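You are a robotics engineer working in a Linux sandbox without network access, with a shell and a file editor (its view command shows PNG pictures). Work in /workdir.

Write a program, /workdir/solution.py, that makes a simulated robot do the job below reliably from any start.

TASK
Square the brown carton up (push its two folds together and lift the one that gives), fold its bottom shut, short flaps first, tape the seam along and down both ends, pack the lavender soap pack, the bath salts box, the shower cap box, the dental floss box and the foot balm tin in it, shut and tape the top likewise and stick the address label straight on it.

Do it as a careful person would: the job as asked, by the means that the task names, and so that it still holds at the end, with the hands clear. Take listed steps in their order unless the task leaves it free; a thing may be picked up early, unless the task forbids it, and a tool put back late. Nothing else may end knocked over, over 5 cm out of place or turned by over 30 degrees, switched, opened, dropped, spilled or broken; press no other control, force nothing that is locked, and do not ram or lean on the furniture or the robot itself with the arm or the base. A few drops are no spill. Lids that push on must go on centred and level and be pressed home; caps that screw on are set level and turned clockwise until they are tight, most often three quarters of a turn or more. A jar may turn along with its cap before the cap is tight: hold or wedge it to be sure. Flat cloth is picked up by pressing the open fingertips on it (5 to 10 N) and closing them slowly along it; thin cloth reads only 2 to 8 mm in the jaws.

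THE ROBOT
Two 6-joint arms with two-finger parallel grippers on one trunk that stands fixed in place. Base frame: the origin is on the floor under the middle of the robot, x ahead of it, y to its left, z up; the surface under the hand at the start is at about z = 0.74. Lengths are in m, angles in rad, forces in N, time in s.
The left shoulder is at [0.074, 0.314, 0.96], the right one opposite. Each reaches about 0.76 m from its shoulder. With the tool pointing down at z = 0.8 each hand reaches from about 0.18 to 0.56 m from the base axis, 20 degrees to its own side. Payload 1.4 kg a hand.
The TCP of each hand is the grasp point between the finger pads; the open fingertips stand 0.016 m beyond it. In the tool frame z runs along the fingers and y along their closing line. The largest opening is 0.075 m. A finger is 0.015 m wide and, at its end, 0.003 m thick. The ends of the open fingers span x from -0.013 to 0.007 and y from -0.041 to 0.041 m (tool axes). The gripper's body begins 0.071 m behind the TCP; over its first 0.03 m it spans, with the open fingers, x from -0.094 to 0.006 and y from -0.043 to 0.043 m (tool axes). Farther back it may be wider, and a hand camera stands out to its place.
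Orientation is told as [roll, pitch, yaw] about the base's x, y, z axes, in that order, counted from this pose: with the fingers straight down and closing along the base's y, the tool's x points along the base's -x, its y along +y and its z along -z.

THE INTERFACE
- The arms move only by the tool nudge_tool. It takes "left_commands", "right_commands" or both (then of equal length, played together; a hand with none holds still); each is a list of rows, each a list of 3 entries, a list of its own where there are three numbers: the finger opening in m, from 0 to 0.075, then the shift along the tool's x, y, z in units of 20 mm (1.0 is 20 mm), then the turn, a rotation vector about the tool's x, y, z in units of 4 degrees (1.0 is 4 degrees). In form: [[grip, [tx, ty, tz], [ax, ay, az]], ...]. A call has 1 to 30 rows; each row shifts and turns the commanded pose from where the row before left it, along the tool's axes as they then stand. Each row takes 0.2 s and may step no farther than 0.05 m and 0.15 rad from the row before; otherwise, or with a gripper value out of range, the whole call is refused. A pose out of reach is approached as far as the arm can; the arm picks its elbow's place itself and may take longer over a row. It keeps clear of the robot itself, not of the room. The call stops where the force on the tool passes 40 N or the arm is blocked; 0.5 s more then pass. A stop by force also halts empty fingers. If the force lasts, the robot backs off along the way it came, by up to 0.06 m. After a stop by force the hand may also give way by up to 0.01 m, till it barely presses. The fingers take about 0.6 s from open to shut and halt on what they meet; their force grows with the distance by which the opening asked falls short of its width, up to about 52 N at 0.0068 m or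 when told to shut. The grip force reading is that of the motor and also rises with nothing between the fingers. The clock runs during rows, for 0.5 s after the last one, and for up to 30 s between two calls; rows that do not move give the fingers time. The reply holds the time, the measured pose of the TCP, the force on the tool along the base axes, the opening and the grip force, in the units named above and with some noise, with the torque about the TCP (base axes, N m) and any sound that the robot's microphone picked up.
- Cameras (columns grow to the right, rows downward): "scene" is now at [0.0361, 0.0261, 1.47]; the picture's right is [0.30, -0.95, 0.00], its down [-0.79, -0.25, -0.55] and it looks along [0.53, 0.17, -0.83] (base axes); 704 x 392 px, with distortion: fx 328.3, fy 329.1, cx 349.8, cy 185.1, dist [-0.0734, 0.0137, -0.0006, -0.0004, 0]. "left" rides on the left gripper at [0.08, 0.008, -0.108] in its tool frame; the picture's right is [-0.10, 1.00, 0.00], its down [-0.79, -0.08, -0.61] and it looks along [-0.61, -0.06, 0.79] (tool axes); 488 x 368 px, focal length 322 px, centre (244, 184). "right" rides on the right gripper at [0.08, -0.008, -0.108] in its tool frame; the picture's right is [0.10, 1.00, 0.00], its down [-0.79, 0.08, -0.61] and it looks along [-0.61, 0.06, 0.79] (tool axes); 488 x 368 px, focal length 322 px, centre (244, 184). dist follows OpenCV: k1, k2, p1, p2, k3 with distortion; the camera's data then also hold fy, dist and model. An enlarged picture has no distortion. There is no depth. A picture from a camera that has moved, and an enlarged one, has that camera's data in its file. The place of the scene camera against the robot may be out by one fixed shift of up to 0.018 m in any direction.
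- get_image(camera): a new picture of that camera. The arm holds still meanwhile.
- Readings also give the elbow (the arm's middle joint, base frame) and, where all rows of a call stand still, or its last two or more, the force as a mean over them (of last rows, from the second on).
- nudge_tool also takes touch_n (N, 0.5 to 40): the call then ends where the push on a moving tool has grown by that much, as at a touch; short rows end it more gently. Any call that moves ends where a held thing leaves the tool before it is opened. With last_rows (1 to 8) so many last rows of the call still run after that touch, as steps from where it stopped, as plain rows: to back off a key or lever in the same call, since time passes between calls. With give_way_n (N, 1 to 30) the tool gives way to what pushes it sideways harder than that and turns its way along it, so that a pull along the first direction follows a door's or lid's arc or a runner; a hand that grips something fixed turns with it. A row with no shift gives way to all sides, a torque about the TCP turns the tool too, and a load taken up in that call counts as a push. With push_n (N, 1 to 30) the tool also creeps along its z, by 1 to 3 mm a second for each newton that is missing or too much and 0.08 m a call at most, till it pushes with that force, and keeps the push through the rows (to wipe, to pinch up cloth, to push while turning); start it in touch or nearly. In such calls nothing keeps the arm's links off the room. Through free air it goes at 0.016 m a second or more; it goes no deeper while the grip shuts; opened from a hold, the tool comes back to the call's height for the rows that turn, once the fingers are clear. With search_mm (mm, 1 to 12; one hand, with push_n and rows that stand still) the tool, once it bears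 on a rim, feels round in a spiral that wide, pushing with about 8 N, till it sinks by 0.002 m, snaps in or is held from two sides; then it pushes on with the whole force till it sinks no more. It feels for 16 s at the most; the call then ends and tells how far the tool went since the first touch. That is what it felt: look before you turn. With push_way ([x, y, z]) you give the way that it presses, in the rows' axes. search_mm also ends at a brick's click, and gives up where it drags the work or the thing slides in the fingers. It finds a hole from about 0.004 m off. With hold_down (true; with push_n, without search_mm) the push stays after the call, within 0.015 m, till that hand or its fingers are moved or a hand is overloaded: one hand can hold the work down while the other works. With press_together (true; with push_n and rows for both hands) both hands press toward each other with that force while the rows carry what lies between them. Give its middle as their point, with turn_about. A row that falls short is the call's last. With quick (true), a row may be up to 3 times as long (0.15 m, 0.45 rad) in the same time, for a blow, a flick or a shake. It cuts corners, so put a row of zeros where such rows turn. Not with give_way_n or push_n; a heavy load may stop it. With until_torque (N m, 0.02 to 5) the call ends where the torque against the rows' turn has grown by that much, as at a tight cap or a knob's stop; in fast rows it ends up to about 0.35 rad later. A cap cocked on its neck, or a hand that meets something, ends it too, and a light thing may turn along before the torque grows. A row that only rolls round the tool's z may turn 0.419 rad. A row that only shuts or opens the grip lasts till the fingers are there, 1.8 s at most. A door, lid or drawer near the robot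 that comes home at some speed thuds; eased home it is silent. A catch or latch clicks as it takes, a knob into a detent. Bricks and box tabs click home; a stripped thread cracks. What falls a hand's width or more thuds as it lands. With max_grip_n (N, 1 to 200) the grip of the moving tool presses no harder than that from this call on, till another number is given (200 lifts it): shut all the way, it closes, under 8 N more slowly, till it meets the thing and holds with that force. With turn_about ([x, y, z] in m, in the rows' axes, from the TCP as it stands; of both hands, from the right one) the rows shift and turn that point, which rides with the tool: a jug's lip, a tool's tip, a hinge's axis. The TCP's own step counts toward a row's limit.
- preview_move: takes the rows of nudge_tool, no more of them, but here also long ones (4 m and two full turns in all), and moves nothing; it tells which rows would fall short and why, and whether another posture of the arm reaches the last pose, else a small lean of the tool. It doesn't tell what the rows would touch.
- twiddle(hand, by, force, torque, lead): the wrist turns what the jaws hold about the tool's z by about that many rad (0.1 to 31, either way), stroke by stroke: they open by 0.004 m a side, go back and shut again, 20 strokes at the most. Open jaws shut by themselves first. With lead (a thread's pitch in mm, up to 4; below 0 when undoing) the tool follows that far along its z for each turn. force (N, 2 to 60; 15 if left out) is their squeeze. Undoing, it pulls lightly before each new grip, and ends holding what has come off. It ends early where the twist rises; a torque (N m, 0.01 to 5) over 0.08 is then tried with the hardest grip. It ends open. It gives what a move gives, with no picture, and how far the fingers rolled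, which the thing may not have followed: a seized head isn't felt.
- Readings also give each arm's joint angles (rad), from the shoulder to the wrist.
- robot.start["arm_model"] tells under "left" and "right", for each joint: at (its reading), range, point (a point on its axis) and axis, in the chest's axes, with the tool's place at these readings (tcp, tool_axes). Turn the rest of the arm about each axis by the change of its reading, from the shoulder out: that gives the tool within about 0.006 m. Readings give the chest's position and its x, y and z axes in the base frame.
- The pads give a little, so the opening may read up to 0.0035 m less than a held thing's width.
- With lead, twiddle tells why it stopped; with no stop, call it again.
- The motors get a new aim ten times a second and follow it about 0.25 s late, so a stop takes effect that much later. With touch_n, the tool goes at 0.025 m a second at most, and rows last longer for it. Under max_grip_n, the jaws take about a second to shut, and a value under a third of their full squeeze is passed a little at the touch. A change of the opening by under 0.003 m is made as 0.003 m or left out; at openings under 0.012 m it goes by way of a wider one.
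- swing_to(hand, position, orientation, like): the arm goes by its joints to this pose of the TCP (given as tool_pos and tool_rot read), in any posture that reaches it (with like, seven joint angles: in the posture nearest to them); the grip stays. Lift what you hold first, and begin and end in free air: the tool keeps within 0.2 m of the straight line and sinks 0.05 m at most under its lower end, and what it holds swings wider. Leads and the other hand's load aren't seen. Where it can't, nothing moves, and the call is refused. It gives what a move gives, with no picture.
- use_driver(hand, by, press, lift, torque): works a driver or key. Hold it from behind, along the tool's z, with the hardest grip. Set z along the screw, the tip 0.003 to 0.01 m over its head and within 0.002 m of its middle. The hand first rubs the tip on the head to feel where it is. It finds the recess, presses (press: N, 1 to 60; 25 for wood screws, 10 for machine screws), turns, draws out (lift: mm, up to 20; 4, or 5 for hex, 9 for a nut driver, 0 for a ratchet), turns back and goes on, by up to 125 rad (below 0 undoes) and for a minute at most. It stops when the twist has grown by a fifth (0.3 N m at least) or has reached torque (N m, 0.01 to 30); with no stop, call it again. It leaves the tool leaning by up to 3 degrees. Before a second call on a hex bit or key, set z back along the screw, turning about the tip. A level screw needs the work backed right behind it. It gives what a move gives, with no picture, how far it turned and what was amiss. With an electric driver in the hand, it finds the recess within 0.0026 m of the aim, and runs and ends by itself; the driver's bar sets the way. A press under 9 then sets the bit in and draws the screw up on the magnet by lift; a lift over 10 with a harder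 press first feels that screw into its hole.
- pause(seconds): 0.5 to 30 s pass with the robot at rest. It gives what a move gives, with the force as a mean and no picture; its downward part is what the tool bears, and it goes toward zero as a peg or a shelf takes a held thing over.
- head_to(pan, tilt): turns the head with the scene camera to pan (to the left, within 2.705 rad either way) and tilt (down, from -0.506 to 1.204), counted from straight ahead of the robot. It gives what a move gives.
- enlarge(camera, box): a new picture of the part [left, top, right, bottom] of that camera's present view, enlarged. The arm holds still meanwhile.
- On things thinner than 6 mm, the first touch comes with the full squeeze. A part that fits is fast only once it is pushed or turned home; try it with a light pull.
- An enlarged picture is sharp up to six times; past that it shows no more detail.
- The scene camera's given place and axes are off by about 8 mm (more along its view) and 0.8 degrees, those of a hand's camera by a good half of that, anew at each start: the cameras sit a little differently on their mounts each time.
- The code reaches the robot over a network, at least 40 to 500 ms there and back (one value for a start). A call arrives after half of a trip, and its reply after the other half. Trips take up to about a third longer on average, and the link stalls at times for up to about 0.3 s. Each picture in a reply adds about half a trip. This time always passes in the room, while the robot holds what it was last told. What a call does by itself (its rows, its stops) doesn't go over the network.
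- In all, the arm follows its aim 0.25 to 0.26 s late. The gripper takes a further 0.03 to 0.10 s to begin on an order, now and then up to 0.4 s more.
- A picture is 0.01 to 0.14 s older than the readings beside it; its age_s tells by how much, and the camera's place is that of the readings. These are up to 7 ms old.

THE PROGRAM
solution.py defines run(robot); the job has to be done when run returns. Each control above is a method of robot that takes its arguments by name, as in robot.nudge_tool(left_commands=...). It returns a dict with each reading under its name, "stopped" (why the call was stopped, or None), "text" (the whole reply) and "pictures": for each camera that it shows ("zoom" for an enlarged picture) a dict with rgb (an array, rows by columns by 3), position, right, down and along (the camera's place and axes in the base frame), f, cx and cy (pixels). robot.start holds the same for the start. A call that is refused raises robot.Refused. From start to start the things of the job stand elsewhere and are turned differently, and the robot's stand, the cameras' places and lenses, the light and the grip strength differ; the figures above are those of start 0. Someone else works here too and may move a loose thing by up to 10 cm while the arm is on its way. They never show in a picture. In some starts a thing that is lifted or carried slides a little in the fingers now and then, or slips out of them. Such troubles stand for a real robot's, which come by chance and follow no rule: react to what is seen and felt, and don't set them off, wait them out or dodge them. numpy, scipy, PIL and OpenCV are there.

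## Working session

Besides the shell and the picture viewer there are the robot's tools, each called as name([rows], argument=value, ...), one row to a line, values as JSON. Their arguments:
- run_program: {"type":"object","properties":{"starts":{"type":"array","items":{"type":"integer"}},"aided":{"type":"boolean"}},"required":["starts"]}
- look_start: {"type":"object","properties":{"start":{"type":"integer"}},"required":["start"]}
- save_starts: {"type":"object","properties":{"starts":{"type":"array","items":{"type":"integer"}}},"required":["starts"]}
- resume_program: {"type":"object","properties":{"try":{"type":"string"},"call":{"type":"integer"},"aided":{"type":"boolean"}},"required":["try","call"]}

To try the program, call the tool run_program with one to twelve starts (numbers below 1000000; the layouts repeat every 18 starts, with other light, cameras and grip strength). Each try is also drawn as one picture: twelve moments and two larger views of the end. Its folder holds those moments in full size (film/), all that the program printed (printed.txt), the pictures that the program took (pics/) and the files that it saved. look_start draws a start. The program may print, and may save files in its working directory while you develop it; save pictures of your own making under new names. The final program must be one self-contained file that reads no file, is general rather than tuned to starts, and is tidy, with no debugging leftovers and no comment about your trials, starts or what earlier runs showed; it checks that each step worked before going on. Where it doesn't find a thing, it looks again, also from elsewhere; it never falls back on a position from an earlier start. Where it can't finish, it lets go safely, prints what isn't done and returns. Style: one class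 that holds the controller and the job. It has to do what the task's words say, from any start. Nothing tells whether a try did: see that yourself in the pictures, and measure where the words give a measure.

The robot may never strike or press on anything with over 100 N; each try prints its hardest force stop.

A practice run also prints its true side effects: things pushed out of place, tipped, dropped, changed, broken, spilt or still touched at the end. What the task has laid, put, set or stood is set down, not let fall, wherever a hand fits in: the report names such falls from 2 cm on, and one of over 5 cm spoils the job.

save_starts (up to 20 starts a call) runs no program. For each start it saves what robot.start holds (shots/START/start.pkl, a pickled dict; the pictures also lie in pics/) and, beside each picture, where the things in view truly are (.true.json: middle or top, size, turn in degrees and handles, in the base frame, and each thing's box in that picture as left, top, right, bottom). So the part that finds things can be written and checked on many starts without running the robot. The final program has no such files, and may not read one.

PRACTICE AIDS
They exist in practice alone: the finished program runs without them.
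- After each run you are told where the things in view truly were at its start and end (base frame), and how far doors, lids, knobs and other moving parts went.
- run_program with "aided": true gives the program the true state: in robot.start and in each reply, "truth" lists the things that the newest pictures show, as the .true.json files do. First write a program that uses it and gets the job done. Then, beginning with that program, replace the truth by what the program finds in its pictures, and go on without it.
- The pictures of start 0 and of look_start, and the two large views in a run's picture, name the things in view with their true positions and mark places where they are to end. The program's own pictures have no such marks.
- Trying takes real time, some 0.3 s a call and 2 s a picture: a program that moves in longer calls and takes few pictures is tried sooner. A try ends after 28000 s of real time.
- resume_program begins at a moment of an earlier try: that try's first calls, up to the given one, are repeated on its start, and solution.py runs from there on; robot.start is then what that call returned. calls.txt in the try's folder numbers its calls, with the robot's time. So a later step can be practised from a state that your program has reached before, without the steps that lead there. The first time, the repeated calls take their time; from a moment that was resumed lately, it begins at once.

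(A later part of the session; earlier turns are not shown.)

```bash
cd /workdir && sed -n 335,358p src/a_head.py && cat src/c_vision.py
```

```text
def flap_grip(along, depth, side, skew):
    """The tool in a flap's frame, with the fingertips so deep over its edge. side's sign puts the camera."""
    return moved(along, 0, FLAP - depth) @ leaning(90 + 90 * np.sign(side), skew)


# How far the hand may lean along a flap before its body meets the flap's edge.
SKEWS = (-26, 63)
# The grips by which the carton can be dragged: a hand, a long wall, and the place, side and skew on its flap.
DRAGGERS = [(hand, wall) for hand in HANDS for wall in (FRONT, BACK)]
DRAG_GRIPS = vec(*np.meshgrid(np.linspace(-0.08, 0.08, 7), (-1, 1), np.linspace(*SKEWS, 8))).reshape(-1, 3)


def placed(T, blocks):
    return [(T @ B, half) for B, half in blocks]


# Tape gun, lying on its side: x along the handle toward the head, z up from the table.
ROLL, ROLL_RADIUS = vec(0.036, 0.008, 0.031), 0.054
ROLLER, ROLLER_RADIUS = vec(0.1415, -0.0505, 0.031), 0.012
HANDLE_Y, HANDLE_WIDTH = -0.0178, 0.022
GUN_BLOCKS = [block((-.1535, -.029, 0), (-.03, -.007, .047)), block((-.018, -.046, 0), (.09, .062, .058)),
              block((.09, -.0625, 0), (.1535, -.015, .058))]
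GUN_BALLS = np.array([(x, HANDLE_Y, .029, .02) for x in (-.138, -.11, -.08, -.05)]
    # ---------------------------------------------------------------- pictures

    def camera_of(self, picture, errors=None):
        """Where a picture's camera truly was, given the errors of the joints and of the mounts."""
        errors, hand = self.errors if errors is None else errors, picture['hand']
        if hand is None:
            T = picture['given']
            return pose(T[:3, 3] + errors['scene'][:3], from_rotvec(errors['scene'][3:]) @ T[:3, :3])
        return forward(hand, picture['joints'] + errors[hand][..., :6]) @ picture['given'] @ pose(errors[hand][..., 6:9], from_rotvec(errors[hand][..., 9:]))

    def prepare(self, raw, hand):
        picture = {key: raw[key] for key in ('f', 'cx', 'cy')}
        rgb = balanced(raw['rgb'])
        picture.update(rgb=rgb, hand=hand, given=camera_pose(raw), card=card_map(rgb), warm=rgb[..., 0] - rgb[..., 2])
        if hand:
            picture['joints'] = self.joints(hand) - self.errors[hand][:6]
            picture['given'] = inv(self.read_pose(hand)) @ picture['given']
        picture['pose'] = self.camera_of(picture)
        clear = np.pad(np.ones(np.array(rgb.shape[:2]) - 2, np.float32), 1)
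        for arm in HANDS:
            centres, radii = arm_balls(arm, self.joints(arm), self.state[arm + '_grip_width'], self.held[arm])
            seen = apply(inv(picture['pose']), centres)
            margin = np.where(seen[:, 2] < 0.2, 0.008 - 0.9 * radii, 0.005) if arm == hand else 0.009
            sizes = (radii + margin) * np.linalg.norm(seen, axis=1) / seen[:, 2] ** 2
            discs = project(picture, centres)[:, None] + picture['f'] * sizes[:, None, None] * ring(0, 0, 0, 1, 12)[:, :2]
            groups = [range(0, 4), range(4, 10), range(10, 14), range(14, 17), range(17, 20)] * (arm != hand)
            groups += [range(20, 28), range(28, 41), range(41, 54)] + [[i] for i in range(54, len(radii))]
            for group in groups:
                group = [i for i in group if seen[i, 2] > max(radii[i], 0.45 * np.linalg.norm(seen[i]))]
                if group:
                    hull = cv2.convexHull(np.clip(discs[group].reshape(-1, 2), -9999, 9999).astype(np.int32))
                    cv2.fillConvexPoly(clear, hull, 0)
        if hand is None:
            cv2.fillConvexPoly(clear, cv2.convexHull(project(picture, corners_of([PLATE])).astype(np.int32)), 0)
        picture['clear'] = clear
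        return picture

    def hand_picture(self, hand):
        self.state.update(self.robot.get_image(camera=hand))
        return self.prepare(self.state['pictures'][hand], hand)

    def turn_head(self, pan):
        self.state.update(self.robot.head_to(pan=float(pan), tilt=1.0))
        raw = self.robot.get_image(camera='scene')['pictures']['scene']
        self.overview = self.prepare(raw, None)

    def scene_picture(self, point=None, radius=0.25):
        """An undistorted picture of the scene camera: all of it, or what lies round a point."""
        size = vec(*self.overview['rgb'].shape[1::-1])
        middle, half = size / 2, size / 2
        if point is not None:
            distance = np.linalg.norm(point - self.overview['pose'][:3, 3])
            half = np.minimum(self.overview['f'] * radius / distance * vec(1.3, 1), half)
            middle = np.clip(project(self.overview, point), half, size - half)
        box = [int(v) for v in np.r_[middle - half, middle + half]]
        self.state.update(self.robot.enlarge(camera='scene', box=box))
        return self.prepare(self.state['pictures']['zoom'], None)

    def fit_outline(self, pictures, model, x, spread, reaches, cameras=None, first=None):
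        """Fits x so that the outline of the blocks model(x) lies on the edges of card in the pictures.

        spread is the expected error of x; first may be a better x to begin with.
        Gives x and, for each picture, the share of the outline that was found.
        """
        guess, spread = np.array(x, float), np.array(spread, float)
        scaled, shares = ((guess if first is None else first) - guess) / spread, [0] * len(pictures)

        def views(x):
            return [{**p, 'pose': cameras(p, x)} for p in pictures] if cameras else pictures

        for reach in reaches:
            x = guess + scaled * spread
            blocks, found = model(x), []
            for k, picture in enumerate(views(x)):
                numbers, points, normals, pixels = outline(picture, blocks)
                offsets, good = find_edges(picture, pixels, normals, reach)
                visible = sample(picture['clear'], pixels[:, None] + normals[:, None] * vec(-4, 4)[:, None]).min(1)
                shares[k] = (good & (np.abs(offsets) < 2)).sum() / max((visible > 0.99).sum(), 20)
                found.append([a[good] for a in (numbers, points, normals, pixels + normals * offsets[:, None])])
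            width = max(1.0, reach / 4)

            def residuals(scaled):
                x = guess + scaled * spread
                frames, parts = np.array([T for T, _ in model(x)]), [scaled]
                for picture, (numbers, points, normals, targets) in zip(views(x), found):
                    world = np.einsum('nij,nj->ni', frames[numbers, :3, :3], points) + frames[numbers, :3, 3]
                    miss = ((project(picture, world) - targets) * normals).sum(1) / width
                    parts.append(0.4 * np.sign(miss) * np.sqrt(np.log1p(miss ** 2)))
                return np.concatenate(parts)

            scaled = least_squares(residuals, scaled, max_nfev=8, diff_step=None).x
        return guess + scaled * spread, shares

    def survey(self, pictures, shift=(0.01, 0.01, 0), turn=(0, 0, 4), shear=0, flaps=0, reaches=(20, 12, 6, 3, 3)):
        """Corrects the carton's place, turn (base axes), shear and flaps, each known to within the given spread.

        Gives for each picture the share of the carton's outline that it shows.
        """
        spread = np.r_[shift, turn, shear, (np.zeros((2, 4)) + flaps).ravel()]
        free, known = spread > 0, np.r_[np.zeros(6), self.shear, self.flaps.ravel()]

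        def state(x):
            full = known.copy()
            full[free] = x
            frame = pose(place(self.carton) + full[:3], from_rotvec(full[3:6] * DEG) @ self.carton[:3, :3])
            return frame, full[6], full[7:].reshape(2, 4)

        def model(x):
            frame, *shape = state(x)
            return placed(frame, carton_panels(*shape))

        x, shares = self.fit_outline(pictures, model, known[free], spread[free], reaches)
        self.carton, self.shear, self.flaps = state(x)
        print('!survey', r1(place(self.carton)), r1([yaw_of(self.carton), self.shear], 1), r1(self.flaps, 1), r1(shares, 100),'front',r1(place(self.carton@wall_frame(self.shear,0)@moved(0,-CARD/2,0))))
        return shares

    def confirm(self):
        """Makes sure that the carton is still where it is thought to be."""
        before = self.carton
        share, = self.survey([self.scene_picture(place(self.carton), 0.24)], (0.006, 0.006, 0), (0, 0, 3))
        if share < 0.55:
            self.carton = before
            raise Trouble('the carton has been moved')

    # ---------------------------------------------------------------- calibration

    def looking(self, hand, point, azimuth, tilt, spin, distance):
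        """The tool pose from which the hand's camera sees a point above the fingers, looking in a given way."""
        camera = pose(point) @ leaning(azimuth, tilt, spin) @ moved(0, 0, TIP - distance) @ spun(X, -14)
        return camera @ inv(self.mounts[hand])

    def viewpoints(self, hand, point, count, tilt=50):
        """Well spread joint angles from which the hand's camera sees a point above the fingers."""
        draw = self.random.uniform((-130, 0, 0, 0.34), (130, tilt, 360, 0.44), (600, 4)).T
        q, margin = inverse(hand, self.looking(hand, point, *draw))
        q = q[margin > 0.15]
        q = q[self.clearance(hand, q, more=self.panels()) > 0.05]
        chosen = [self.aim[hand]]
        while len(chosen) <= min(count, len(q)):
            chosen.append(q[np.linalg.norm((q[:, None] - chosen) * vec(2, 2, 2, 1, 1, 0.6), axis=2).min(1).argmax()])
        return sorted(chosen[1:], key=lambda one: one[5])

    def rough_errors(self, pictures, spread):
        """The further joint errors with which the carton's outline best parts card from the rest in a hand's pictures."""
        hand, panels, views = pictures[0]['hand'], self.panels(), []
        for picture in pictures:
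            numbers, points, normals, _ = outline(picture, panels, 0.008)
            points = np.array([apply(panels[number][0], point) for number, point in zip(numbers, points)]).reshape(-1, 3)
            views.append((picture, np.where(picture['clear'] > 0, picture['card'], np.nan), points, normals))

        def rating(*errors):
            errors, total = np.hstack(errors), 0
            for picture, card, points, normals in views:
                camera = self.camera_of(picture, {hand: self.errors[hand] + np.pad(errors, ((0, 0), (0, 6)))})
                pixels = project({**picture, 'pose': camera}, points)
                steps = [sample(card, pixels - gap * normals, np.nan) - sample(card, pixels + gap * normals, np.nan)
                         for gap in (3, 8, 20)]
                total += np.nansum(steps, (0, 2)) / (np.isfinite(steps).sum((0, 2)) + 30)
            return total - 0.015 * ((errors / spread) ** 2).sum(1)

        return self.search(rating, np.outer(spread, (-3, 3)))[0]

    def calibrate(self):
        """Finds the errors of the joints and of the cameras from pictures of the flat carton. Tells whether they agree."""
        middle, panels = place(self.carton), carton_panels(FLAT)
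        pictures = [self.scene_picture(middle, 0.24)]
        for hand in HANDS:
            for q in self.viewpoints(hand, middle, 6):
                self.travel(hand, forward(hand, q))
                pictures.append(self.hand_picture(hand))
            self.park(hand)
        pictures.append(self.scene_picture(middle, 0.24))

        def errors(x):
            return {'scene': x[3:9], 'left': x[9:21], 'right': x[21:33]}

        def model(x):
            return placed(lying(*x[:3]), panels)

        guess = np.r_[middle[:2], yaw_of(self.carton), np.zeros(30)]
        first = np.concatenate([guess[:3], self.errors['scene']] + [
            self.errors[hand] + np.r_[self.rough_errors([p for p in pictures if p['hand'] == hand], ARM_ERRORS[:6]), np.zeros(6)]
            for hand in HANDS])
        x, shares = self.fit_outline(pictures, model, guess, np.r_[0.03, 0.03, 3, [0.008] * 6, ARM_ERRORS, ARM_ERRORS],
                                     (24, 16, 10, 6, 4, 3), lambda p, x: self.camera_of(p, errors(x)), first)
        print('!cal', r1(shares, 100), r1(x[:2]), round(x[2], 1), r1(x[3:]))
        for hand in HANDS:
            self.aim[hand] = self.aim[hand] + errors(x)[hand][:6] - self.errors[hand][:6]
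        self.carton, self.errors = lying(*x[:3]), errors(x)
        self.overview['pose'] = self.camera_of(self.overview)
        agreeing = [picture['hand'] for picture, share in zip(pictures, shares) if share > 0.6]
        return agreeing.count(None) == 2 and min(map(agreeing.count, HANDS)) >= 3

    def park(self, *hands):
        for hand in hands:
            rest = moved(0.25, 0.42 * SIDE[hand], 1.0) @ leaning(25 * SIDE[hand], 5)
            if np.linalg.norm(place(self.aimed(hand)) - place(rest)) > 0.02:
                self.travel(hand, rest)
                self.synchronise(hand)

    def look_over(self, shear=0, flaps=0):
        """Takes both arms out of the view and finds the standing carton anew: near where it was, else anywhere."""
        self.park(*HANDS)
        before, foot = (self.carton, self.shear, self.flaps), flat_pose(*self.carton[:2, 3], 0)
        shape = apply(inv(foot), corners_of(self.panels()))
        for attempt in range(3):
            picture = self.scene_picture(place(self.carton), 0.24 + 0.06 * attempt)
            T = self.locate('carton', picture, shape) if attempt else foot
            if T is not None:
                self.carton = flat_pose(*T[:2, 3], wrap(yaw_of(T), 180)) @ inv(foot) @ self.carton
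                share, = self.survey([picture], (0.012, 0.012, 0), (0, 0, 5), shear,
                                     [np.zeros(4) + flaps, np.zeros(4)], (30, 20, 12, 6, 3, 3))
                self.rep('seen',0)
                if share > 0.7:
                    return
            print('?look again', self.misfit)
            self.carton, self.shear, self.flaps = before
        raise Trouble('the carton does not stand as it should')
```

```bash
cd /workdir && cat src/d_square.py src/e_fold.py
```

```text
    # ---------------------------------------------------------------- squaring the carton up

    def panels(self):
        return [] if self.carton is None else placed(self.carton, carton_panels(self.shear, self.flaps))

    def under_hinge(self):
        """The table under the middle of the flat carton's back flap's hinge: y away from its edge, z up."""
        middle = place(self.carton @ flap_frame(FLAT, BACK, 0))
        return flat_pose(*middle[:2], yaw_of(self.carton))

    def slide(self, goal, period, top, reach):
        """Both hands press on the carton's top, within a reach of its middle, and slide it as near as can be to a goal."""
        start, (middle, half) = (*self.carton[:2, 3], yaw_of(self.carton)), self.hull()
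        foot = inv(flat_pose(*start))
        walls = placed(foot, self.panels()[:4])

        def ways(counts, x, y, turn, bow_x, bow_y, *presses):
            keys = [start, start, ((start[0] + x) / 2 + bow_x, (start[1] + y) / 2 + bow_y, start[2] + turn / 2),
                    (x, y, start[2] + turn)]
            feet = flat_pose(*glide(keys, counts))
            return feet, {hand: feet @ moved(along, across, top) @ leaning(*lean)
                          for hand, (along, across, *lean) in zip(HANDS, (presses[:5], presses[5:]))}

        def rating(x, y, turn, *choice):
            feet, poses = ways((2, 2, 2), x, y, turn, *choice)
            feet = joined(feet, feet[:, -1:])
            poses = {hand: raised(joined(way, way[:, -1:]), vec(0.04, 0, 0, 0, 0, 0, 0.04)) for hand, way in poses.items()}
            options = dict(push=-SLIDING * Z, opening=0, more=placed(feet, walls[:4 * (top > 0.05)]))
            room = np.min([self.rate('left', poses['left'], other=inverse('right', poses['right'])[0], **options),
                           self.rate('right', poses['right'], other=False, **options),
                           self.berth(feet[:, 2:-1] @ foot @ self.carton @ middle, half) + 0.01], 0)
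            miss = (np.hypot(x - goal[0], y - goal[1]) + 0.002 * np.abs(wrap(start[2] + turn - goal[2], period))
                    + 0.2 * np.hypot(*choice[:2]))
            narrow = np.maximum(1.4 * reach[0] - np.abs(choice[2] - choice[7]), 0)
            return np.minimum(room, 0.012) - (0.05 * miss + 0.05 * narrow + 2e-5 * (choice[5] + choice[10]))[:, 0]

        press = [(-reach[0], reach[0]), (-reach[1], reach[1]), (-180, 180), (0, 35), (-180, 180)]
        near = vec(*goal[:2], wrap(goal[2] - start[2], period), 0, 0)[:, None] + np.outer((0.08, 0.1, 25, 0.08, 0.08), (-1, 1))
        choice, rate = self.search(rating, list(near) + press * 2, 0.005)
        print('!slide', np.round(choice, 2), r1([rate]))
        self.demand(rate + 0.01, 'slide the carton')
        feet, poses = ways((1, 9, 9), *choice)
        for hand in HANDS:
            self.travel(hand, raised(poses[hand][0], 0.04), 0)
        self.play({hand: self.steps(hand, raised(poses[hand][0], vec(0.025, 0.012, 0.004, 0))) for hand in HANDS})
        pushes = {hand: SLIDING * (0.3 * unit(np.diff(place(way), axis=0, prepend=place(way[:1]) + Z)) - Z)
                  for hand, way in poses.items()}
        self.play({hand: self.steps(hand, joined(way, way[-1], way[-1]), push=np.r_[pushes[hand], [-SLIDING * Z] * 2])
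                   for hand, way in poses.items()})
        self.play({hand: self.steps(hand, raised(poses[hand][-1], vec(0, 0.015, 0.04))) for hand in HANDS})
        self.carton = feet[-1] @ foot @ self.carton

    def find_flat(self):
        self.park(*HANDS)
        self.things['carton'] = self.carton
        self.find('carton')
        self.survey([self.scene_picture(place(self.carton), 0.24)])

    def raise_flap(self):
        """Pinches the back flap between a fingertip at its hinge and one at its edge, and bends it up."""
        frame = self.under_hinge()

        def contact(side, opening):
            return vec(0.003, -np.sign(side) * opening / 2, TIP)

        def pinch(along, side, skew, roll, opening=0.071):
            rolled = frame @ moved(0, 0, 0.008) @ spun(-X, roll) @ moved(along, -0.0052, 0.0036 - 0.04 * along)
            tool = spun(X, 7) @ leaning(90 + 90 * np.sign(side), skew)
            return rolled @ tool @ pose(Z * TIP - contact(side, opening))

        def rating(along, side, skew, roll):
            room = self.rate('right', pinch(along, side, skew, roll * vec(0, 0.5, 1)), push=-20 * Z, opening=OPEN)
            return np.minimum(room, 0.006) * 1e4 + roll[:, 0] - 0.1 * np.abs(skew[:, 0] - 15)

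        (along, side, skew, roll), rate = self.search(rating, [(-0.01, 0.055), (-1, 1), (0, 30), (25, 60)])
        print('!pinch', r1([along]), r1([side, skew, roll, rate], 1))
        start, press = pinch(along, side, skew, 0, OPEN), np.r_[-20 * Z, contact(side, 0.071)]
        self.travel('right', raised(start, 0.025), OPEN)
        self.confirm()
        self.follow('right', raised(start, vec(0.018, 0.011, 0.006, 0.003, 0.001, 0)))
        self.move('right', start, push=np.r_[-20 * Z, contact(side, OPEN)])
        self.move('right', pinch(along, side, skew, 0), opening=0.064, push=press, max_grip_n=12)
        self.play({'right': [step for angle in np.r_[np.linspace(3, roll, int(roll / 3)), [roll] * 10] for step in
                             self.steps('right', [pinch(along, side, skew, angle)],
                                        push=np.r_[press, -frame[:3, 0] * angle / 150])]})
        self.rep('roll',0)
        self.move('right', self.aimed('right'), opening=OPEN, max_grip_n=200)
        self.move('right', raised(pinch(along, side, skew, 0.6 * roll, OPEN), 0.035))
        self.flaps[UPPER, BACK] = -rest_after(roll - 3)
        self.confirm()

    def scoop(self, along, side, skew, lean):
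        """The tool at the raised back flap for a given opening, and the depth to which it takes the flap."""
        rest = -self.flaps[UPPER, BACK] * DEG
        edge = vec(-FLAP * np.cos(rest) - 0.002, 0.0087 + FLAP * np.sin(rest))
        lowest = 0.0105 + 0.008 * np.abs(np.sin(skew * DEG))
        depth = np.minimum((edge[1] - lowest) / np.cos(lean * DEG), 0.03)
        frame = self.under_hinge() @ moved(-along, *edge) @ spun(X, lean)

        def tool(opening, short=0.0, above=0.0):
            return frame @ moved(0, opening / 2 - short, above - depth) @ leaning(90 + 90 * np.sign(side), skew)

        return tool, depth

    def holds(self, values, grips):
        """The carton's frame and the hands' poses for values of (x, y, yaw, tilt, lift, shear, front, back flap)."""
        carton, shear = standing(*values[:5]), values[5]
        return carton, {hand: carton @ flap_frame(shear, wall, values[6 + wall // 2]) @ grips[hand]
                        for hand, wall in (('left', FRONT), ('right', BACK))}

    def plan_squaring(self):
        """Chooses the two grips and the way of the carton from lying flat to standing, bent well past square."""
        lying_at = [*place(self.carton)[:2], yaw_of(self.carton), 0, 0, FLAT, 0]

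        def layout(along, side, skew, lean, left_along, left_side, left_skew, x, y, yaw, tilt, peak, turn, more, splay,
                   end_x, end_y, back):
            tool, depth = self.scoop(along, side, skew, lean)
            grips = {'right': flap_grip(along, depth, -side, skew),
                     'left': flap_grip(left_along, 0.026, left_side, left_skew)}
            keys = [lying_at + [lean - 90], lying_at + [-peak], lying_at + [-rest_after(peak)],
                    [x, y, yaw, tilt, 0, FLAT, 0, -rest_after(peak)],
                    [(2 * x + end_x) / 3, (2 * y + end_y) / 3, yaw + turn, 90, 0.015, 50, -splay, -splay],
                    [end_x, end_y, yaw + turn + more, 90, 0.015, OVERBEND, -splay, -splay],
                    [end_x, end_y, yaw + turn + more + back, 90, 0.01, 90, -splay, -splay]]
            return tool, grips, keys

        def rating(*choice):
            tool, grips, keys = layout(*choice)
            values = glide(keys, (1, 1, 3, 2, 2, 1))
            carton, poses = self.holds(values, grips)
            flaps = placed(carton, carton_panels(values[5], [[values[6], 0, values[7], 0], [0] * 4])[4:8])
            left, right, away = poses['left'][:, 4:], inverse('right', poses['right'][:, 4:])[0], moved(0, 0, -0.05)
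            return np.min([
                self.rate('right', tool(0.05, 0.009, vec(0, 0.045)), opening=0.05, other=False),
                self.rate('right', poses['right'], (), opening=0, other=False, more=flaps[:2] + flaps[3:]),
                self.rate('left', left, (), opening=0, other=right, more=[(T[:, 4:], half) for T, half in flaps[1:]]),
                self.rate('left', left[:, :1] @ away, (), opening=0.045, other=right[:, :1],
                          more=[(T[:, 4:5], half) for T, half in flaps[1:]]),
                *(inverse(hand, poses[hand][:, -1] @ away)[1] / 10 for hand in HANDS),
                self.free_space(carton_points(carton[:, 2:], values[5][:, 2:])) - 0.01,
                self.on_table(carton_points(carton[:, -1:], 90.0)).min((-1, -2)) - 0.005], 0)

        self.opening['right'] = 0
        y, least_lean = self.carton[1, 3], max(20, 57 + self.flaps[UPPER, BACK])
        choice, rate = self.search(rating, [(-0.085, -0.02), (-1, 1), (-30, 30), (least_lean, 60),
                                            (0.045, 0.09), (-1, 1), (-25, 25), (0.3, 0.5), (y - 0.12, y + 0.12),
                                            (-150, -40), (40, 70), (70, 90), (-70, 20), (-110, 0), (0, 20),
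                                            (0.32, 0.52), (-0.2, 0.1), (-30, 60)], 0.014)
        self.opening['right'] = OPEN
        print('!plan', r1(choice[[0, 4, 7, 8, 15, 16]]), r1(choice[[1, 5]] > 0, 1), r1(choice[[2, 3, 6, 9, 10, 11, 12, 13, 14, 17]], 1), r1([rate]))
        self.demand(rate, 'square the carton up')
        return layout(*choice)

    def shear_now(self, grips):
        """The shear that follows from where the two hands hold the front and the back flap."""
        front, back = (self.tool(hand) @ inv(grips[hand]) for hand in HANDS)
        across, along = place(back) - place(front), unit(front[:3, 0] - back[:3, 0])
        return np.arctan2(np.linalg.norm(np.cross(across, along)), across @ along) / DEG

    def carry(self, values, grips, effort=0.0):
        """Both hands carry the carton through values (see holds) and shear it with an effort in N."""
        carton, poses = self.holds(values, grips)
        way = (carton @ spun(Z, values[5]))[:, :3, 1] * np.reshape(effort, (-1, 1))
        steps = {hand: [self.steps(hand, [T], push=np.r_[-SIDE[hand] * force + 0.5 * Z, 0, 0, FLAP - 0.01])[0]
                        for T, force in zip(poses[hand], way)] for hand in HANDS}
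        self.carton = carton[-1]
        self.play(steps)

    def grip_seen(self, hand, wall):
        """How a hand holds an upper flap, by the carton's surveyed pose."""
        T = inv(self.carton @ flap_frame(self.shear, wall, self.flaps[UPPER, wall])) @ self.tool(hand)
        side, (along, _, height) = np.sign(T[0, 0]), apply(T, Z * TIP)
        skew = np.arctan2(-side * T[0, 2], -T[2, 2]) / DEG
        print('!grip', hand, r1([along, _, FLAP - height]), r1([side, skew], 1))
        return flap_grip(along, FLAP - height, side, skew)

    def join_in(self, grips):
        """The left hand takes the front flap of the carton that the right one holds up."""
        def goal():
            return self.carton @ flap_frame(FLAT, FRONT, 0) @ grips['left']

        self.travel('left', goal() @ moved(0, 0, -0.065), 0.045)
        for _ in range(3):
            pictures = [self.scene_picture(place(self.carton), 0.24), self.hand_picture('left')]
            shares = self.survey(pictures, (0.01,) * 3, (4, 4, 3), 0, [[0, 0, 5, 0], [0] * 4], (30, 20, 12, 6, 3, 3))
            self.rep('tilt',0)
            if min(shares) > 0.4:
                grips['right'] = self.grip_seen('right', BACK)
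                self.follow('left', goal() @ moved(0, 0, np.linspace(-0.045, 0, 7)))
                self.grip('left', 0)
                if self.has_flap('left'):
                    return
                self.grip('left', 0.045)
                self.move('left', goal() @ moved(0, 0, -0.065), 0.012)
        raise Trouble('the left hand does not get the front flap')

    def square_up(self):
        """Raises the back flap, lifts the carton by it, and opens it with both hands till it stays square."""
        self.shear, self.flaps = FLAT, np.zeros((2, 4))
        self.find_flat()
        for _ in range(2):
            x, y, _ = place(self.under_hinge())
            if not (0.35 < x < 0.49 and -0.3 < y < -0.05 and -118 < yaw_of(self.carton) < -68):
                self.slide((0.45, -0.1, -90), 360, 0.007, (0.16, 0.04))
                self.find_flat()
        self.raise_flap()
        self.rep('up',0)
        tool, grips, keys = self.plan_squaring()
        self.travel('right', tool(0.05, 0.009, 0.045), 0.05)
        self.follow('right', tool(0.05, *glide([(0.009, 0.045), (0.009, 0), (0, 0)], (6, 3))))
        self.play({'right': [self.steps('right', [tool(opening)], opening)[0] for opening in (0.042, 0.034, 0.026)]})
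        self.move('right', tool(0.018), opening=0)
        self.move('right', self.holds(glide([keys[0]] * 2, [1]), grips)[1]['right'][0], 0.008)
        self.check_flap('right')
        _, poses = self.holds(glide(keys[:3], (6, 6)), grips)
        hinge, shares = place(inv(grips['right']) @ moved(grips['right'][0, 3], 0, 0)), vec(5, 7, 9, 10, 10, 10, 8, 6, 4, 2, 1, 0)
        pushes = np.array([np.r_[-0.8 * share * Z, hinge, -0.04 * share * self.carton[:3, 0]] for share in shares])
        self.follow('right', poses['right'][:6], push=pushes[:6])
        self.robot.pause(seconds=4)
        self.rep('bent',0.24)
        self.follow('right', poses['right'][6:], push=pushes[6:])
        carton, poses = self.holds(glide(keys[2:4], [16]), grips)
        self.follow('right', poses['right'], push=np.r_[0.5 * Z, 0, 0, 0.06])
        self.carton, self.flaps[UPPER, BACK] = carton[-1], keys[3][7]
        try:
            self.join_in(grips)
        except Trouble:
            self.park('left')
            self.follow('right', poses['right'][::-1], push=np.r_[0.5 * Z, 0, 0, 0.06])
            self.carton = lying(*keys[0][:3])
            raise
        self.carry(glide(keys[3:5], [12]), grips, np.linspace(1, 2.5, 12))
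        self.carry(glide(keys[4:6], [16]), grips, np.linspace(2.5, 4.5, 16))
        self.robot.pause(seconds=10)
        self.rep(round(self.shear_now(grips)))
        down = keys[6][:4] + [-0.004] + keys[6][5:]
        self.carry(glide(keys[5:] + [down], (14, 3)), grips, np.r_[np.linspace(4, 0, 8), [0] * 9])
        self.rep(round(self.shear_now(grips)),0)
        self.play({hand: self.steps(hand, joined(*[self.aimed(hand)] * 3), 0.04) for hand in HANDS})
        self.play({hand: self.steps(hand, self.aimed(hand) @ moved(0, 0, np.linspace(-0.01, -0.05, 5))) for hand in HANDS})
        self.carton, self.shear = standing(*down[:3]), 90.0
        self.flaps[UPPER] = (-5, 0, -28, 0)
        self.look_over(8, (6, 0, 8, 0))

    # ---------------------------------------------------------------- folding the flaps

    def folding_rate(self, carton, *tilts):
        panels = carton_panels(90.0)
        around, angles = placed(carton, panels[:5] + panels[6:7]), vec(0, 0, 45, 90, 120, 145)
        ways = {hand: raised(folder(carton, hand, angles, *tilts[2 * i:2 * i + 2], 0.025 * np.eye(6)[0])[1], 0.03 * np.eye(6)[0])
                for i, hand in enumerate(HANDS)}
        room = np.minimum(self.rate('left', ways['left'], opening=FOLD_OPENING, other=inverse('right', ways['right'])[0],
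                                    more=around),
                          self.rate('right', ways['right'], opening=FOLD_OPENING, other=False, more=around))
        return np.minimum(room, 0.012) + 0.004 * np.abs(carton[..., 1, 0]).ravel() - 0.004

    def fold_short_flaps(self, peak):
        """Both hands push the short flaps in together, far past level, and hold them till the creases set."""
        choice = self.arrange(self.folding_rate, FOLDING_RANGES, 0.008)
        tilts = dict(zip(HANDS, choice.reshape(2, 2)))
        now, effort = dict.fromkeys(HANDS, 0.0), dict.fromkeys(HANDS, FOLD_FORCE)

        def at(hand, angle, gap=0.0):
            return folder(self.carton, hand, angle, *tilts[hand], gap)

        def sweep(angles, sizes):
            steps = {}
            for hand in HANDS:
                flaps, poses = at(hand, angles[hand])
                steps[hand] = self.steps(hand, poses, push=flaps[:, :3, 1] * sizes[hand][:, None])
            self.play(steps)

        for hand in HANDS:
            self.travel(hand, raised(at(hand, 0.0, 0.025)[1], 0.03), FOLD_OPENING)
        self.confirm()
        self.play({hand: self.steps(hand, raised(at(hand, 0.0, vec(0.025, 0.02, 0.014, 0.008, 0.002))[1],
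                                                 vec(0.015, 0, 0, 0, 0))) for hand in HANDS})
        for _ in range(10):
            angles = {hand: np.linspace(now[hand], min(now[hand] + 28, min(now.values()) + 45, peak), 6)[1:]
                      for hand in HANDS}
            sweep(angles, {hand: effort[hand] * np.clip(angles[hand] / 25, 0, 1) for hand in HANDS})
            for hand in HANDS:
                _, inward, up = apply(inv(at(hand, 0.0)[0]) @ self.tool(hand), (-0.003, 0, 0.01))
                now[hand] = min(wrap(np.arctan2(inward, up) / DEG - 82) + 90, peak)
                felt = -self.force(hand) @ at(hand, now[hand])[0][:3, 1]
                effort[hand] = np.clip(felt, 0.7 * FOLD_FORCE, 1.6 * FOLD_FORCE)
            self.rep(str(r1(list(now.values()),1)),.2*(_ in(0,2)))
            if min(now.values()) > peak - 5:
                break
        if min(now.values()) < peak - 20:
            raise Trouble('the short flaps do not fold')
        self.robot.pause(seconds=8)
        self.rep('held',.2)
        rest = rest_after(peak)
        sweep(dict.fromkeys(HANDS, np.linspace(peak, rest - 12, 10)),
              dict.fromkeys(HANDS, FOLD_FORCE * np.linspace(0.6, -0.3, 10).clip(0)))
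        self.play({hand: self.steps(hand, raised(at(hand, rest - 12)[1], vec(0.02, 0.04, 0.06))) for hand in HANDS})
        self.flaps[UPPER, 1::2], self.shear = rest, 90.0
        self.look_over(2, (6, 0, 6, 0))

    def crease(self, wall):
        """Grips a long flap and bends it in, pressing the carton onto the table."""
        rest = self.flaps[UPPER, wall]
        others = [panel for i, panel in enumerate(carton_panels(self.shear, self.flaps)[:8]) if i != 4 + wall]

        def way(carton, along, side, skew, angle, shares):
            return carton @ flap_frame(self.shear, wall, rest + (angle - rest) * shares) @ flap_grip(along, GRIP_DEPTH, side, skew)

        def hand_rate(hand, carton, *choice):
            poses = way(carton, *choice, np.linspace(0, 1, 4))
            near = placed(raised(carton, -0.004), others)
            room = np.minimum(self.rate(hand, poses, (), -8 * Z, opening=0.004, other=False, more=near),
                              self.rate(hand, poses[:, :3] @ moved(0, 0, -0.048), (), opening=0.036, other=False))
            return np.minimum(room, 0.006) + 3e-4 * (choice[3][:, 0] - 80) - 1e-5 * np.abs(choice[2][:, 0])

        def rating(carton, *choice):
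            return np.maximum(*(hand_rate(hand, carton, *choice) for hand in HANDS))

        choice = self.arrange(rating, [(-0.085, 0.085), (-1, 1), SKEWS, (70, 82)], 0.003, 360)
        hand = max(HANDS, key=lambda hand: hand_rate(hand, self.carton, *choice[:, None, None]))
        along, side, skew, angle = choice
        self.park(OTHER[hand])
        self.take_flap(hand, way(np.eye(4), *choice, 0.0))
        hinge = apply(inv(flap_grip(along, GRIP_DEPTH, side, skew)), (along, 0, 0))
        axis = (self.carton @ wall_frame(self.shear, wall))[:3, 0]

        def pushes(presses, torques):
            return np.array([np.r_[-press * Z, hinge, -torque * axis] for press, torque in zip(presses, torques)])

        shares = np.linspace(0, 1, 16)
        self.follow(hand, way(self.carton, *choice, shares), push=pushes([8] * 16, np.minimum(2 * shares, 0.4)))
        self.robot.pause(seconds=6)
        self.check_flap(hand)
        self.flaps[UPPER, wall], easing = rest_after(angle), np.linspace(0.7, 0, 8)
        shares = np.linspace(1, (self.flaps[UPPER, wall] - rest) / (angle - rest), 8)
        self.follow(hand, way(self.carton, *choice, shares), push=pushes(8 * easing, 0.4 * easing))
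        self.leave_flap(hand)
        self.look_over(0, (6, 0, 6, 0))
```

```bash
cd /workdir && cat src/e_move.py
```

```text
    # ---------------------------------------------------------------- moving the carton between both hands

    def is_shut(self):
        return self.flaps[UPPER, ::2].min() > 75

    def hull(self):
        """The block that holds the carton, in the carton's frame."""
        corners = corners_of(carton_panels(self.shear, self.flaps))
        return block(corners.min(0), corners.max(0))

    def standing_room(self, cartons, more=()):
        """The room that the standing carton and its upper flaps have at some poses."""
        middle, half = block((-0.114, -0.079, -0.126), (0.114, 0.079, 0.05))
        flaps = corners_of(placed(cartons, carton_panels(self.shear, self.flaps)[4:8]))
        return np.minimum(self.berth(cartons @ middle, half, more), self.free_space(flaps) - 0.01)

    def best_place(self, rating, ranges, enough, period):
        """The x, y and yaw at which the carton stands best for a step, as near as can be to where it is."""
        near, now = self.carton, yaw_of(self.carton)

        def anywhere(x, y, yaw, *choice):
            carton = flat_pose(x, y, yaw, near[2, 3])
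            away = np.hypot(x - near[0, 3], y - near[1, 3]) + 0.002 * np.abs(yaw - now)
            room = self.standing_room(carton, placed(self.homes['gun'], GUN_BLOCKS))
            return np.minimum(rating(carton, *choice), room) - 0.005 * away[:, 0]

        spot, rate = self.search(anywhere, [(0.28, 0.52), (-0.28, 0.15), (now - period / 2, now + period / 2)] + ranges, enough)
        print('!there', np.round(spot, 3), r1([rate]))
        return spot[:3], rate

    def arrange(self, rating, ranges, enough, period=180):
        """The best numbers for a step, as rating(carton, *numbers) judges. Where need be, the carton is moved first."""
        for attempt in range(5):
            choice, rate = self.search(lambda *choice: rating(self.carton, *choice), ranges, enough)
            print('!here', np.round(choice, 3), r1([rate]))
            if rate >= (-0.006 if self.is_shut() and not self.packed else enough):
                return choice
            spot, better = self.best_place(rating, ranges, enough, period)
            if rate >= max(better - 0.001 - 0.002 * attempt, enough - 0.012):
                return choice
            if self.is_shut():
                self.slide(spot, period, 2 * HINGE[0] + CARD, (0.095, 0.055))
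                self.look_over()
            else:
                self.drag(*spot, period)
        raise Trouble('there is no place on the table where the arms can work on the carton')

    def flap_hold(self, wall, along, side, skew):
        return flap_frame(self.shear, wall, self.flaps[UPPER, wall]) @ flap_grip(along, GRIP_DEPTH, side, skew)

    def glance(self, hand):
        """Lines a hand up with the carton by a picture of its own. The correction lasts till the hand travels on."""
        picture, spread = self.hand_picture(hand), np.r_[POSTURE_ERRORS, 2, 2]

        def flaps(x):
            return self.flaps + [[x[6], 0, x[7], 0], [0] * 4]

        def camera(picture, x):
            return self.camera_of(picture, {hand: self.errors[hand] + np.r_[x[:6], np.zeros(6)]})

        first = np.r_[self.rough_errors([picture], POSTURE_ERRORS), 0, 0]
        x, (share,) = self.fit_outline([picture], lambda x: placed(self.carton, carton_panels(self.shear, flaps(x))),
                                       np.zeros(8), spread, (14, 10, 6, 4, 3), camera, first)
        print('!glance', hand, r1((apply(forward(hand, self.aim[hand] + x[:6]), Z * .04) - apply(self.aimed(hand), Z * .04)) @ self.aimed(hand)[:3, :3]), r1(x[6:], 1), r1([np.linalg.norm(x / spread) / 10, share], 100))
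        if share < 0.4:
            return self.confirm()
        self.flaps = flaps(x)
        self.trim(hand, self.trims[hand] + x[:6])

    def take_flap(self, hand, hold):
        """Grips a flap at a hold that is given in the carton's frame."""
        self.travel(hand, self.carton @ hold @ moved(0, 0, -0.05), 0.04)
        self.glance(hand)
        self.follow(hand, self.carton @ hold @ moved(0, 0, vec(-0.046, -0.042, -0.036, -0.028, -0.018, -0.008, 0)))
        self.grip(hand, 0, max_grip_n=200)
        self.check_flap(hand)

    def has_flap(self, hand):
        self.rep('flap',0)
        return 0.001 < self.state[hand + '_grip_width'] < 0.008

    def check_flap(self, hand):
        if not self.has_flap(hand):
            raise Trouble('the flap is not between the fingers')

    def leave_flap(self, hand, distance=0.048):
        self.grip(hand, 0.024)
        self.move(hand, self.aimed(hand) @ moved(0, 0, -distance), 0.012)

    def dragging_rates(self, cartons, tried=True):
        """The room that each of the grips for dragging has on a way of the carton, as far as they are to be tried."""
        panels = carton_panels(self.shear, self.flaps)[:8]
        rates = np.where(np.broadcast_to(tried, (len(DRAGGERS), len(DRAG_GRIPS))), 0.0, -1)
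        for (hand, wall), row in zip(DRAGGERS, rates):
            poses, some = cartons @ self.flap_hold(wall, *DRAG_GRIPS.T[..., None]), row == 0
            row[some] = np.minimum(inverse(hand, poses[some])[1].min(-1), 0)
            if (some := row == 0).any():
                others = placed(cartons, panels[4:4 + wall] + panels[5 + wall:])
                row[some] = np.minimum(self.rate(hand, poses[some], (), opening=0.03, other=False, more=others),
                                       self.rate(hand, poses[some, -1:] @ moved(0, 0, -0.05), (), opening=0.036, other=False))
        return np.minimum(rates, 0.008) - 0.003 * np.abs(DRAG_GRIPS[:, 0])

    def plan_dragging(self, x, y, yaw, period):
        """The first leg and its grip, on the shortest way over some random stops to near a place and turn."""
        height = self.carton[2, 3]
        goals = vec(x, y, yaw + period * np.arange(60)) + np.linspace(0, (0.03, 0.04, 12), 60) * self.random.normal(size=(60, 3))
        stops = np.vstack([goals, self.random.uniform((0.3, -0.28, 0), (0.54, 0.15, 360), (900, 3))])
        stops = stops[self.standing_room(flat_pose(*stops.T[..., None], height)) > -0.004][:260]
        stops = np.vstack([(*self.carton[:2, 3], yaw_of(self.carton)), stops])
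        rates = np.array([self.dragging_rates(flat_pose(*stop, height)[None]) for stop in stops], np.float32)
        rooms = np.array([np.minimum(one, rates).max((1, 2)) for one in rates])
        legs, grips = wrap(stops - stops[:, None]), {}
        misses = np.hypot(*(stops[:, :2] - (x, y)).T) + 0.002 * np.abs(wrap(stops[:, 2] - yaw, period))

        def way(a, b, count):
            return flat_pose(*(stops[a] + np.linspace(0, legs[a, b], count)).T, height)

        for _ in range(400):
            costs = 1 + np.linalg.norm(legs * (2, 2, 0.002), axis=2) + 300 * np.maximum(0.006 - rooms, 0)
            totals, before = dijkstra(costs, indices=0, return_predecessors=True)
            path = [1 + (totals + 40 * misses)[1:].argmin()]
            while path[0]:
                path.insert(0, before[path[0]])
            unchecked = [leg for leg in zip(path, path[1:]) if leg not in grips]
            if not unchecked:
                break
            for a, b in unchecked:
                cartons, both = way(a, b, 8)[1:], np.minimum(rates[a], rates[b])
                grips[a, b] = np.minimum(self.dragging_rates(cartons, both > -0.006), both)
                rooms[a, b] = min(grips[a, b].max(), self.standing_room(cartons) + 0.008)
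        self.demand(rooms[0, path[1]], 'move the carton')
        dragger, grip = divmod(grips[0, path[1]].argmax(), len(DRAG_GRIPS))
        print('!drag', _, r1(rooms[path[:-1], path[1:]]), *DRAGGERS[dragger], np.round(DRAG_GRIPS[grip], 2), *[r1(stops[k] * (1, 1, .001)) for k in path[1:]], r1([misses[path[-1]]]))
        return way(0, path[1], max(14, int(abs(legs[0, path[1], 2]) / 5))), *DRAGGERS[dragger], DRAG_GRIPS[grip]

    def drag(self, *goal):
        """Takes the carton by a long flap and slides it toward a place and turn."""
        cartons, hand, wall, grip = self.plan_dragging(*goal)
        hold = self.flap_hold(wall, *grip)
        self.park(OTHER[hand])
        self.take_flap(hand, hold)
        cartons = pose(np.linspace(place(self.carton - cartons[0]), 0, len(cartons))) @ cartons
        self.follow(hand, raised(cartons, 0.005) @ hold, push=0.5 * self.weight * Z)
        self.carton = cartons[-1]
        self.move(hand, raised(self.carton, -0.001) @ hold)
        self.leave_flap(hand)
        self.look_over(3, (4, 0, 4, 0))

    def berth(self, T, half, more=()):
        """The room that a block has on its way (..., poses, 4, 4), less a margin: to the things and the table's edge."""
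        points = rim_of(T, half)
        small = corners_of([part for name in THINGS for part in self.room.get(name, ())] + list(more))
        gap = np.minimum(self.free_space(points), block_distance((T, half), small).min((-1, -2)))
        return np.minimum(gap - 0.012, self.on_table(points).min((-1, -2)) + 0.01)

    def tipped(self, start, way, counts, end_x, end_y, turn):
        """The carton's poses through a quarter turn about its short axis, close over the table."""
        (middle, half), x, y = self.hull(), start[..., 0, 3], start[..., 1, 3]
        keys = [(x, y, 0, 0, 0)] * 2 + [((x + end_x) / 2, (y + end_y) / 2, turn / 2, 45, 0.012), (end_x, end_y, turn, 90, 0)]
        x, y, yaw, roll, lift = glide(keys, counts)
        carton = flat_pose(x, y, yaw) @ pose(R=start[..., :3, :3]) @ spun(Y, way * roll)
        return raised(carton, TABLE + lift - corners_of([(carton @ middle, half)])[..., 2].min(-1))

    def tipping_rate(self, hand, hold, cartons, other=False):
        """The room for a hand that tips the carton. Where given, the other hand's joints count at the start."""
        (middle, half), poses = self.hull(), cartons @ hold
        ends = poses[:, ::4] @ moved(0, 0, -0.05)
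        rooms = [self.rate(hand, poses, (), opening=0.004, other=False, more=placed(cartons, carton_panels(90.0)[:4])),
                 self.rate(hand, ends, (), opening=0.036, other=False),
                 self.berth(cartons[:, 1:] @ middle, half) - 0.005]
        if other is not False:
            rooms.append(self.rate(hand, joined(poses[:, :1], poses[:, :1], ends[:, :1]), (), opening=0.036, other=other))
        return np.min(rooms, 0)

    def upright_rate(self, hand, wall, start, way, mate, along, side, skew, *end):
        """How well a hand takes the carton, which stands on its end, over from its mate's pose and tips it upright."""
        cartons, mates = self.tipped(start, way, (1, 2, 2), *end), mate @ moved(0, 0, vec(0, -0.06, 0))
        room = self.tipping_rate(hand, self.flap_hold(wall, along, side, skew), cartons, inverse(OTHER[hand], mates)[0])
        return np.minimum(room, 0.012) + 0.1 * self.packing_rate(cartons[:, -1:])

    def tip_over(self, hand, hold, way, end):
        """Turns the carton, which a hand holds by a flap, through a quarter turn and sets it down."""
        cartons = self.tipped(self.carton, way, (1, 9, 9), *end)
        self.stands = [cartons[-1], self.carton]
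        self.load[hand] = np.r_[self.weight * 0.7 * Z, place(inv(hold))]
        self.follow(hand, raised(cartons, 0.003) @ hold)
        self.load[hand], self.carton = None, cartons[-1]
        self.move(hand, raised(self.carton, -0.001) @ hold, 0.002)
        self.check_flap(hand)

    def press_on(self, hand, hold):
        self.move(hand, hold, 0.008)
        self.follow(hand, [hold] * 3, push=np.outer(vec(0.3, 0.7, 1), -HOLD_DOWN * Z))

    def ease_off(self, hand):
        """Ends a push and draws the fingers off along their own length, so that the card does not come along."""
        hold = self.aimed(hand)
        self.follow(hand, [hold, hold] + list(hold @ moved(0, 0, vec(-0.005, -0.011, -0.018))) + [lifted(hold)])

    def hold_down(self, hand, mates, push):
        """Presses a hand on the taped top, clear of the other hand's poses and ready to bear that hand's push."""
        top = self.carton @ spun(X, 180) @ moved(0, 0, HINGE[0] + CARD / 2)
        mate, near = inverse(OTHER[hand], mates)[0], apply(inv(top), place(mates[-1]))
        mate[1] += bend_for(OTHER[hand], mate[1], push)

        def rating(x, y, azimuth, tilt, spin):
            hold = pressing(top, x, y, azimuth, tilt, spin)
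            room = self.rate(hand, joined(hold, hold, lifted(hold)), push=-HOLD_DOWN * Z - push, opening=HOLD_OPENING,
                             other=mate, more=self.panels()[:4])
            return np.minimum(room, 0.015) - (5e-5 * tilt + 0.02 * np.abs(x - near[0] / 2) + 0.1 * np.abs(y - 0.7 * near[1]))[:, 0]

        choice, rate = self.search(rating, [(-0.08, 0.08), (-0.055, 0.055), (-180, 180), (0, 55), (-180, 180)], 0.005)
        print('!hold', np.round(choice, 2), r1([rate]))
        self.demand(rate + 0.01, 'hold the carton down')
        self.travel(hand, lifted(pressing(top, *choice)), HOLD_OPENING)
        self.press_on(hand, pressing(top, *choice))

    def corner_rate(self, hand, carton, wall, end):
        """The room for a hand that comes to the end of a lower long flap. The carton's z points down."""
        poses = carton @ moved(end * (1 - wall) * vec(0, 0.045), 0, 0) @ corner_grip(wall, end, 0.03, 50)
        return self.rate(hand, poses, ('table',), other=False)

    def plan_turning(self):
        """The hand, the wall, the corner and the numbers with which the carton is best stood on an end wall."""
        def best(hand, wall, end, next_wall):
            def rating(height, tilt, *choice):
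                hold, way = corner_grip(wall, end, height, tilt), end * (1 - wall)
                cartons = self.tipped(self.carton, way, (1, 2, 2), *choice[:3])
                entry = self.carton @ moved(0.045 * way, 0, 0) @ hold
                return np.min([self.tipping_rate(hand, hold, cartons) + 0.004, self.rate(hand, entry, other=False),
                               self.upright_rate(OTHER[hand], next_wall, cartons[:, -1:], way, cartons[:, -1:] @ hold,
                                                 *choice[3:])], 0)

            choice, rate = self.search(rating, [(0.022, 0.033), (46, 58)] + TIPPING_RANGES[3:] + TIPPING_RANGES, 0.004)
            return rate, hand, wall, end, choice

        options = [best(hand, wall, end, next_wall) for hand in HANDS for wall in (FRONT, BACK) for end in (-1, 1)
                   if self.corner_rate(hand, self.carton, wall, end) > -0.015
                   for next_wall in (FRONT, BACK)]
        return max(options, key=lambda option: option[0], default=[-1, 'left', 0, 0, 0])

    def stand_on_end(self):
        """One hand holds the carton down; the other reaches in at a lower long flap's end, tips it by that and keeps hold."""
        rate, hand, wall, end, choice = self.plan_turning()
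        print('!end', r1([rate]), hand, wall, end, np.round(choice, 2))
        self.demand(rate, 'turn the carton over')
        hold, outward = corner_grip(wall, end, *choice[:2]), (self.carton @ wall_frame(90.0, wall))[:3, 0] * end
        gaps, mate = np.linspace(0.045, 0, 10), OTHER[hand]
        entry, pushes = pose(np.outer(gaps, outward)), np.outer(np.clip(1 - gaps / 0.025, 0, 1), -3.5 * outward)
        self.travel(hand, entry[0] @ self.carton @ hold, 0.028)
        self.hold_down(mate, entry[[0, -1, -1]] @ self.carton @ hold, pushes[-1])
        self.glance(hand)
        self.play({hand: self.steps(hand, entry @ self.carton @ hold, push=pushes),
                   mate: self.steps(mate, [self.aimed(mate)] * len(gaps), push=-pushes - HOLD_DOWN * Z)})
        self.follow(hand, [self.aimed(hand)] * 2, 0, push=pushes[-1], max_grip_n=200)
        self.play({hand: self.steps(hand, [self.aimed(hand)]), mate: self.steps(mate, [self.aimed(mate)], push=-HOLD_DOWN * Z)})
        if not self.has_flap(hand):
            self.follow(hand, entry[::-1] @ self.aimed(hand), 0.012)
        self.ease_off(mate)
        self.park(mate)
        self.check_flap(hand)
        self.tip_over(hand, hold, end * (1 - wall), choice[2:5])
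        return hand

    def stand_upright(self, holder):
        """Takes the carton, which stands on its end, over from the hand that may still hold it, and tips it upright."""
        way = np.sign(self.carton[2, 0])

        def best(hand, wall):
            choice, rate = self.search(lambda *choice: self.upright_rate(hand, wall, self.carton, way, self.aimed(OTHER[hand]), *choice),
                                       TIPPING_RANGES, 0.004)
            return rate, hand, wall, choice

        for attempt in range(4):
            self.survey([self.scene_picture(place(self.carton), 0.24)], (0.012, 0.012, 0), (1, 1, 5), 0, [[3, 8] * 2, [0] * 4],
                        (30, 20, 12, 6, 3, 3))
            options = [best(hand, wall) for hand in HANDS if hand != holder for wall in (FRONT, BACK)]
            rate, hand, wall, choice = max(options, key=lambda option: option[0])
            print('!upright', r1([rate]), hand, wall, np.round(choice, 2))
            hold = self.flap_hold(wall, *choice[:3])
            with suppress(Trouble):
                self.take_flap(hand, hold)
                break
            print('?handover')
            self.leave_flap(hand)
            self.park(hand)
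        if holder:
            self.leave_flap(holder, 0.07)
            self.park(holder)
        self.check_flap(hand)
        self.tip_over(hand, hold, way, choice[3:])
        self.leave_flap(hand)

    def turn_over(self):
        """Turns the carton onto its taped bottom in two quarter turns, from however it stands by now."""
        if self.is_shut():
            self.carton, self.shear, self.flaps = self.carton @ spun(Y, 180), 90.0, np.array([[0.0] * 4, [90.0] * 4])
        for self.carton in self.stands:
            with suppress(Trouble):
                self.look_over()
                break
        holder = self.stand_on_end() if self.carton[2, 2] < -0.5 else None
        if self.carton[2, 2] < 0.5:
            self.stand_upright(holder)
        self.carton = flat_pose(*self.carton[:2, 3], yaw_of(self.carton), TABLE + HINGE[0] + CARD / 2)
        self.look_over(0, 6)
```

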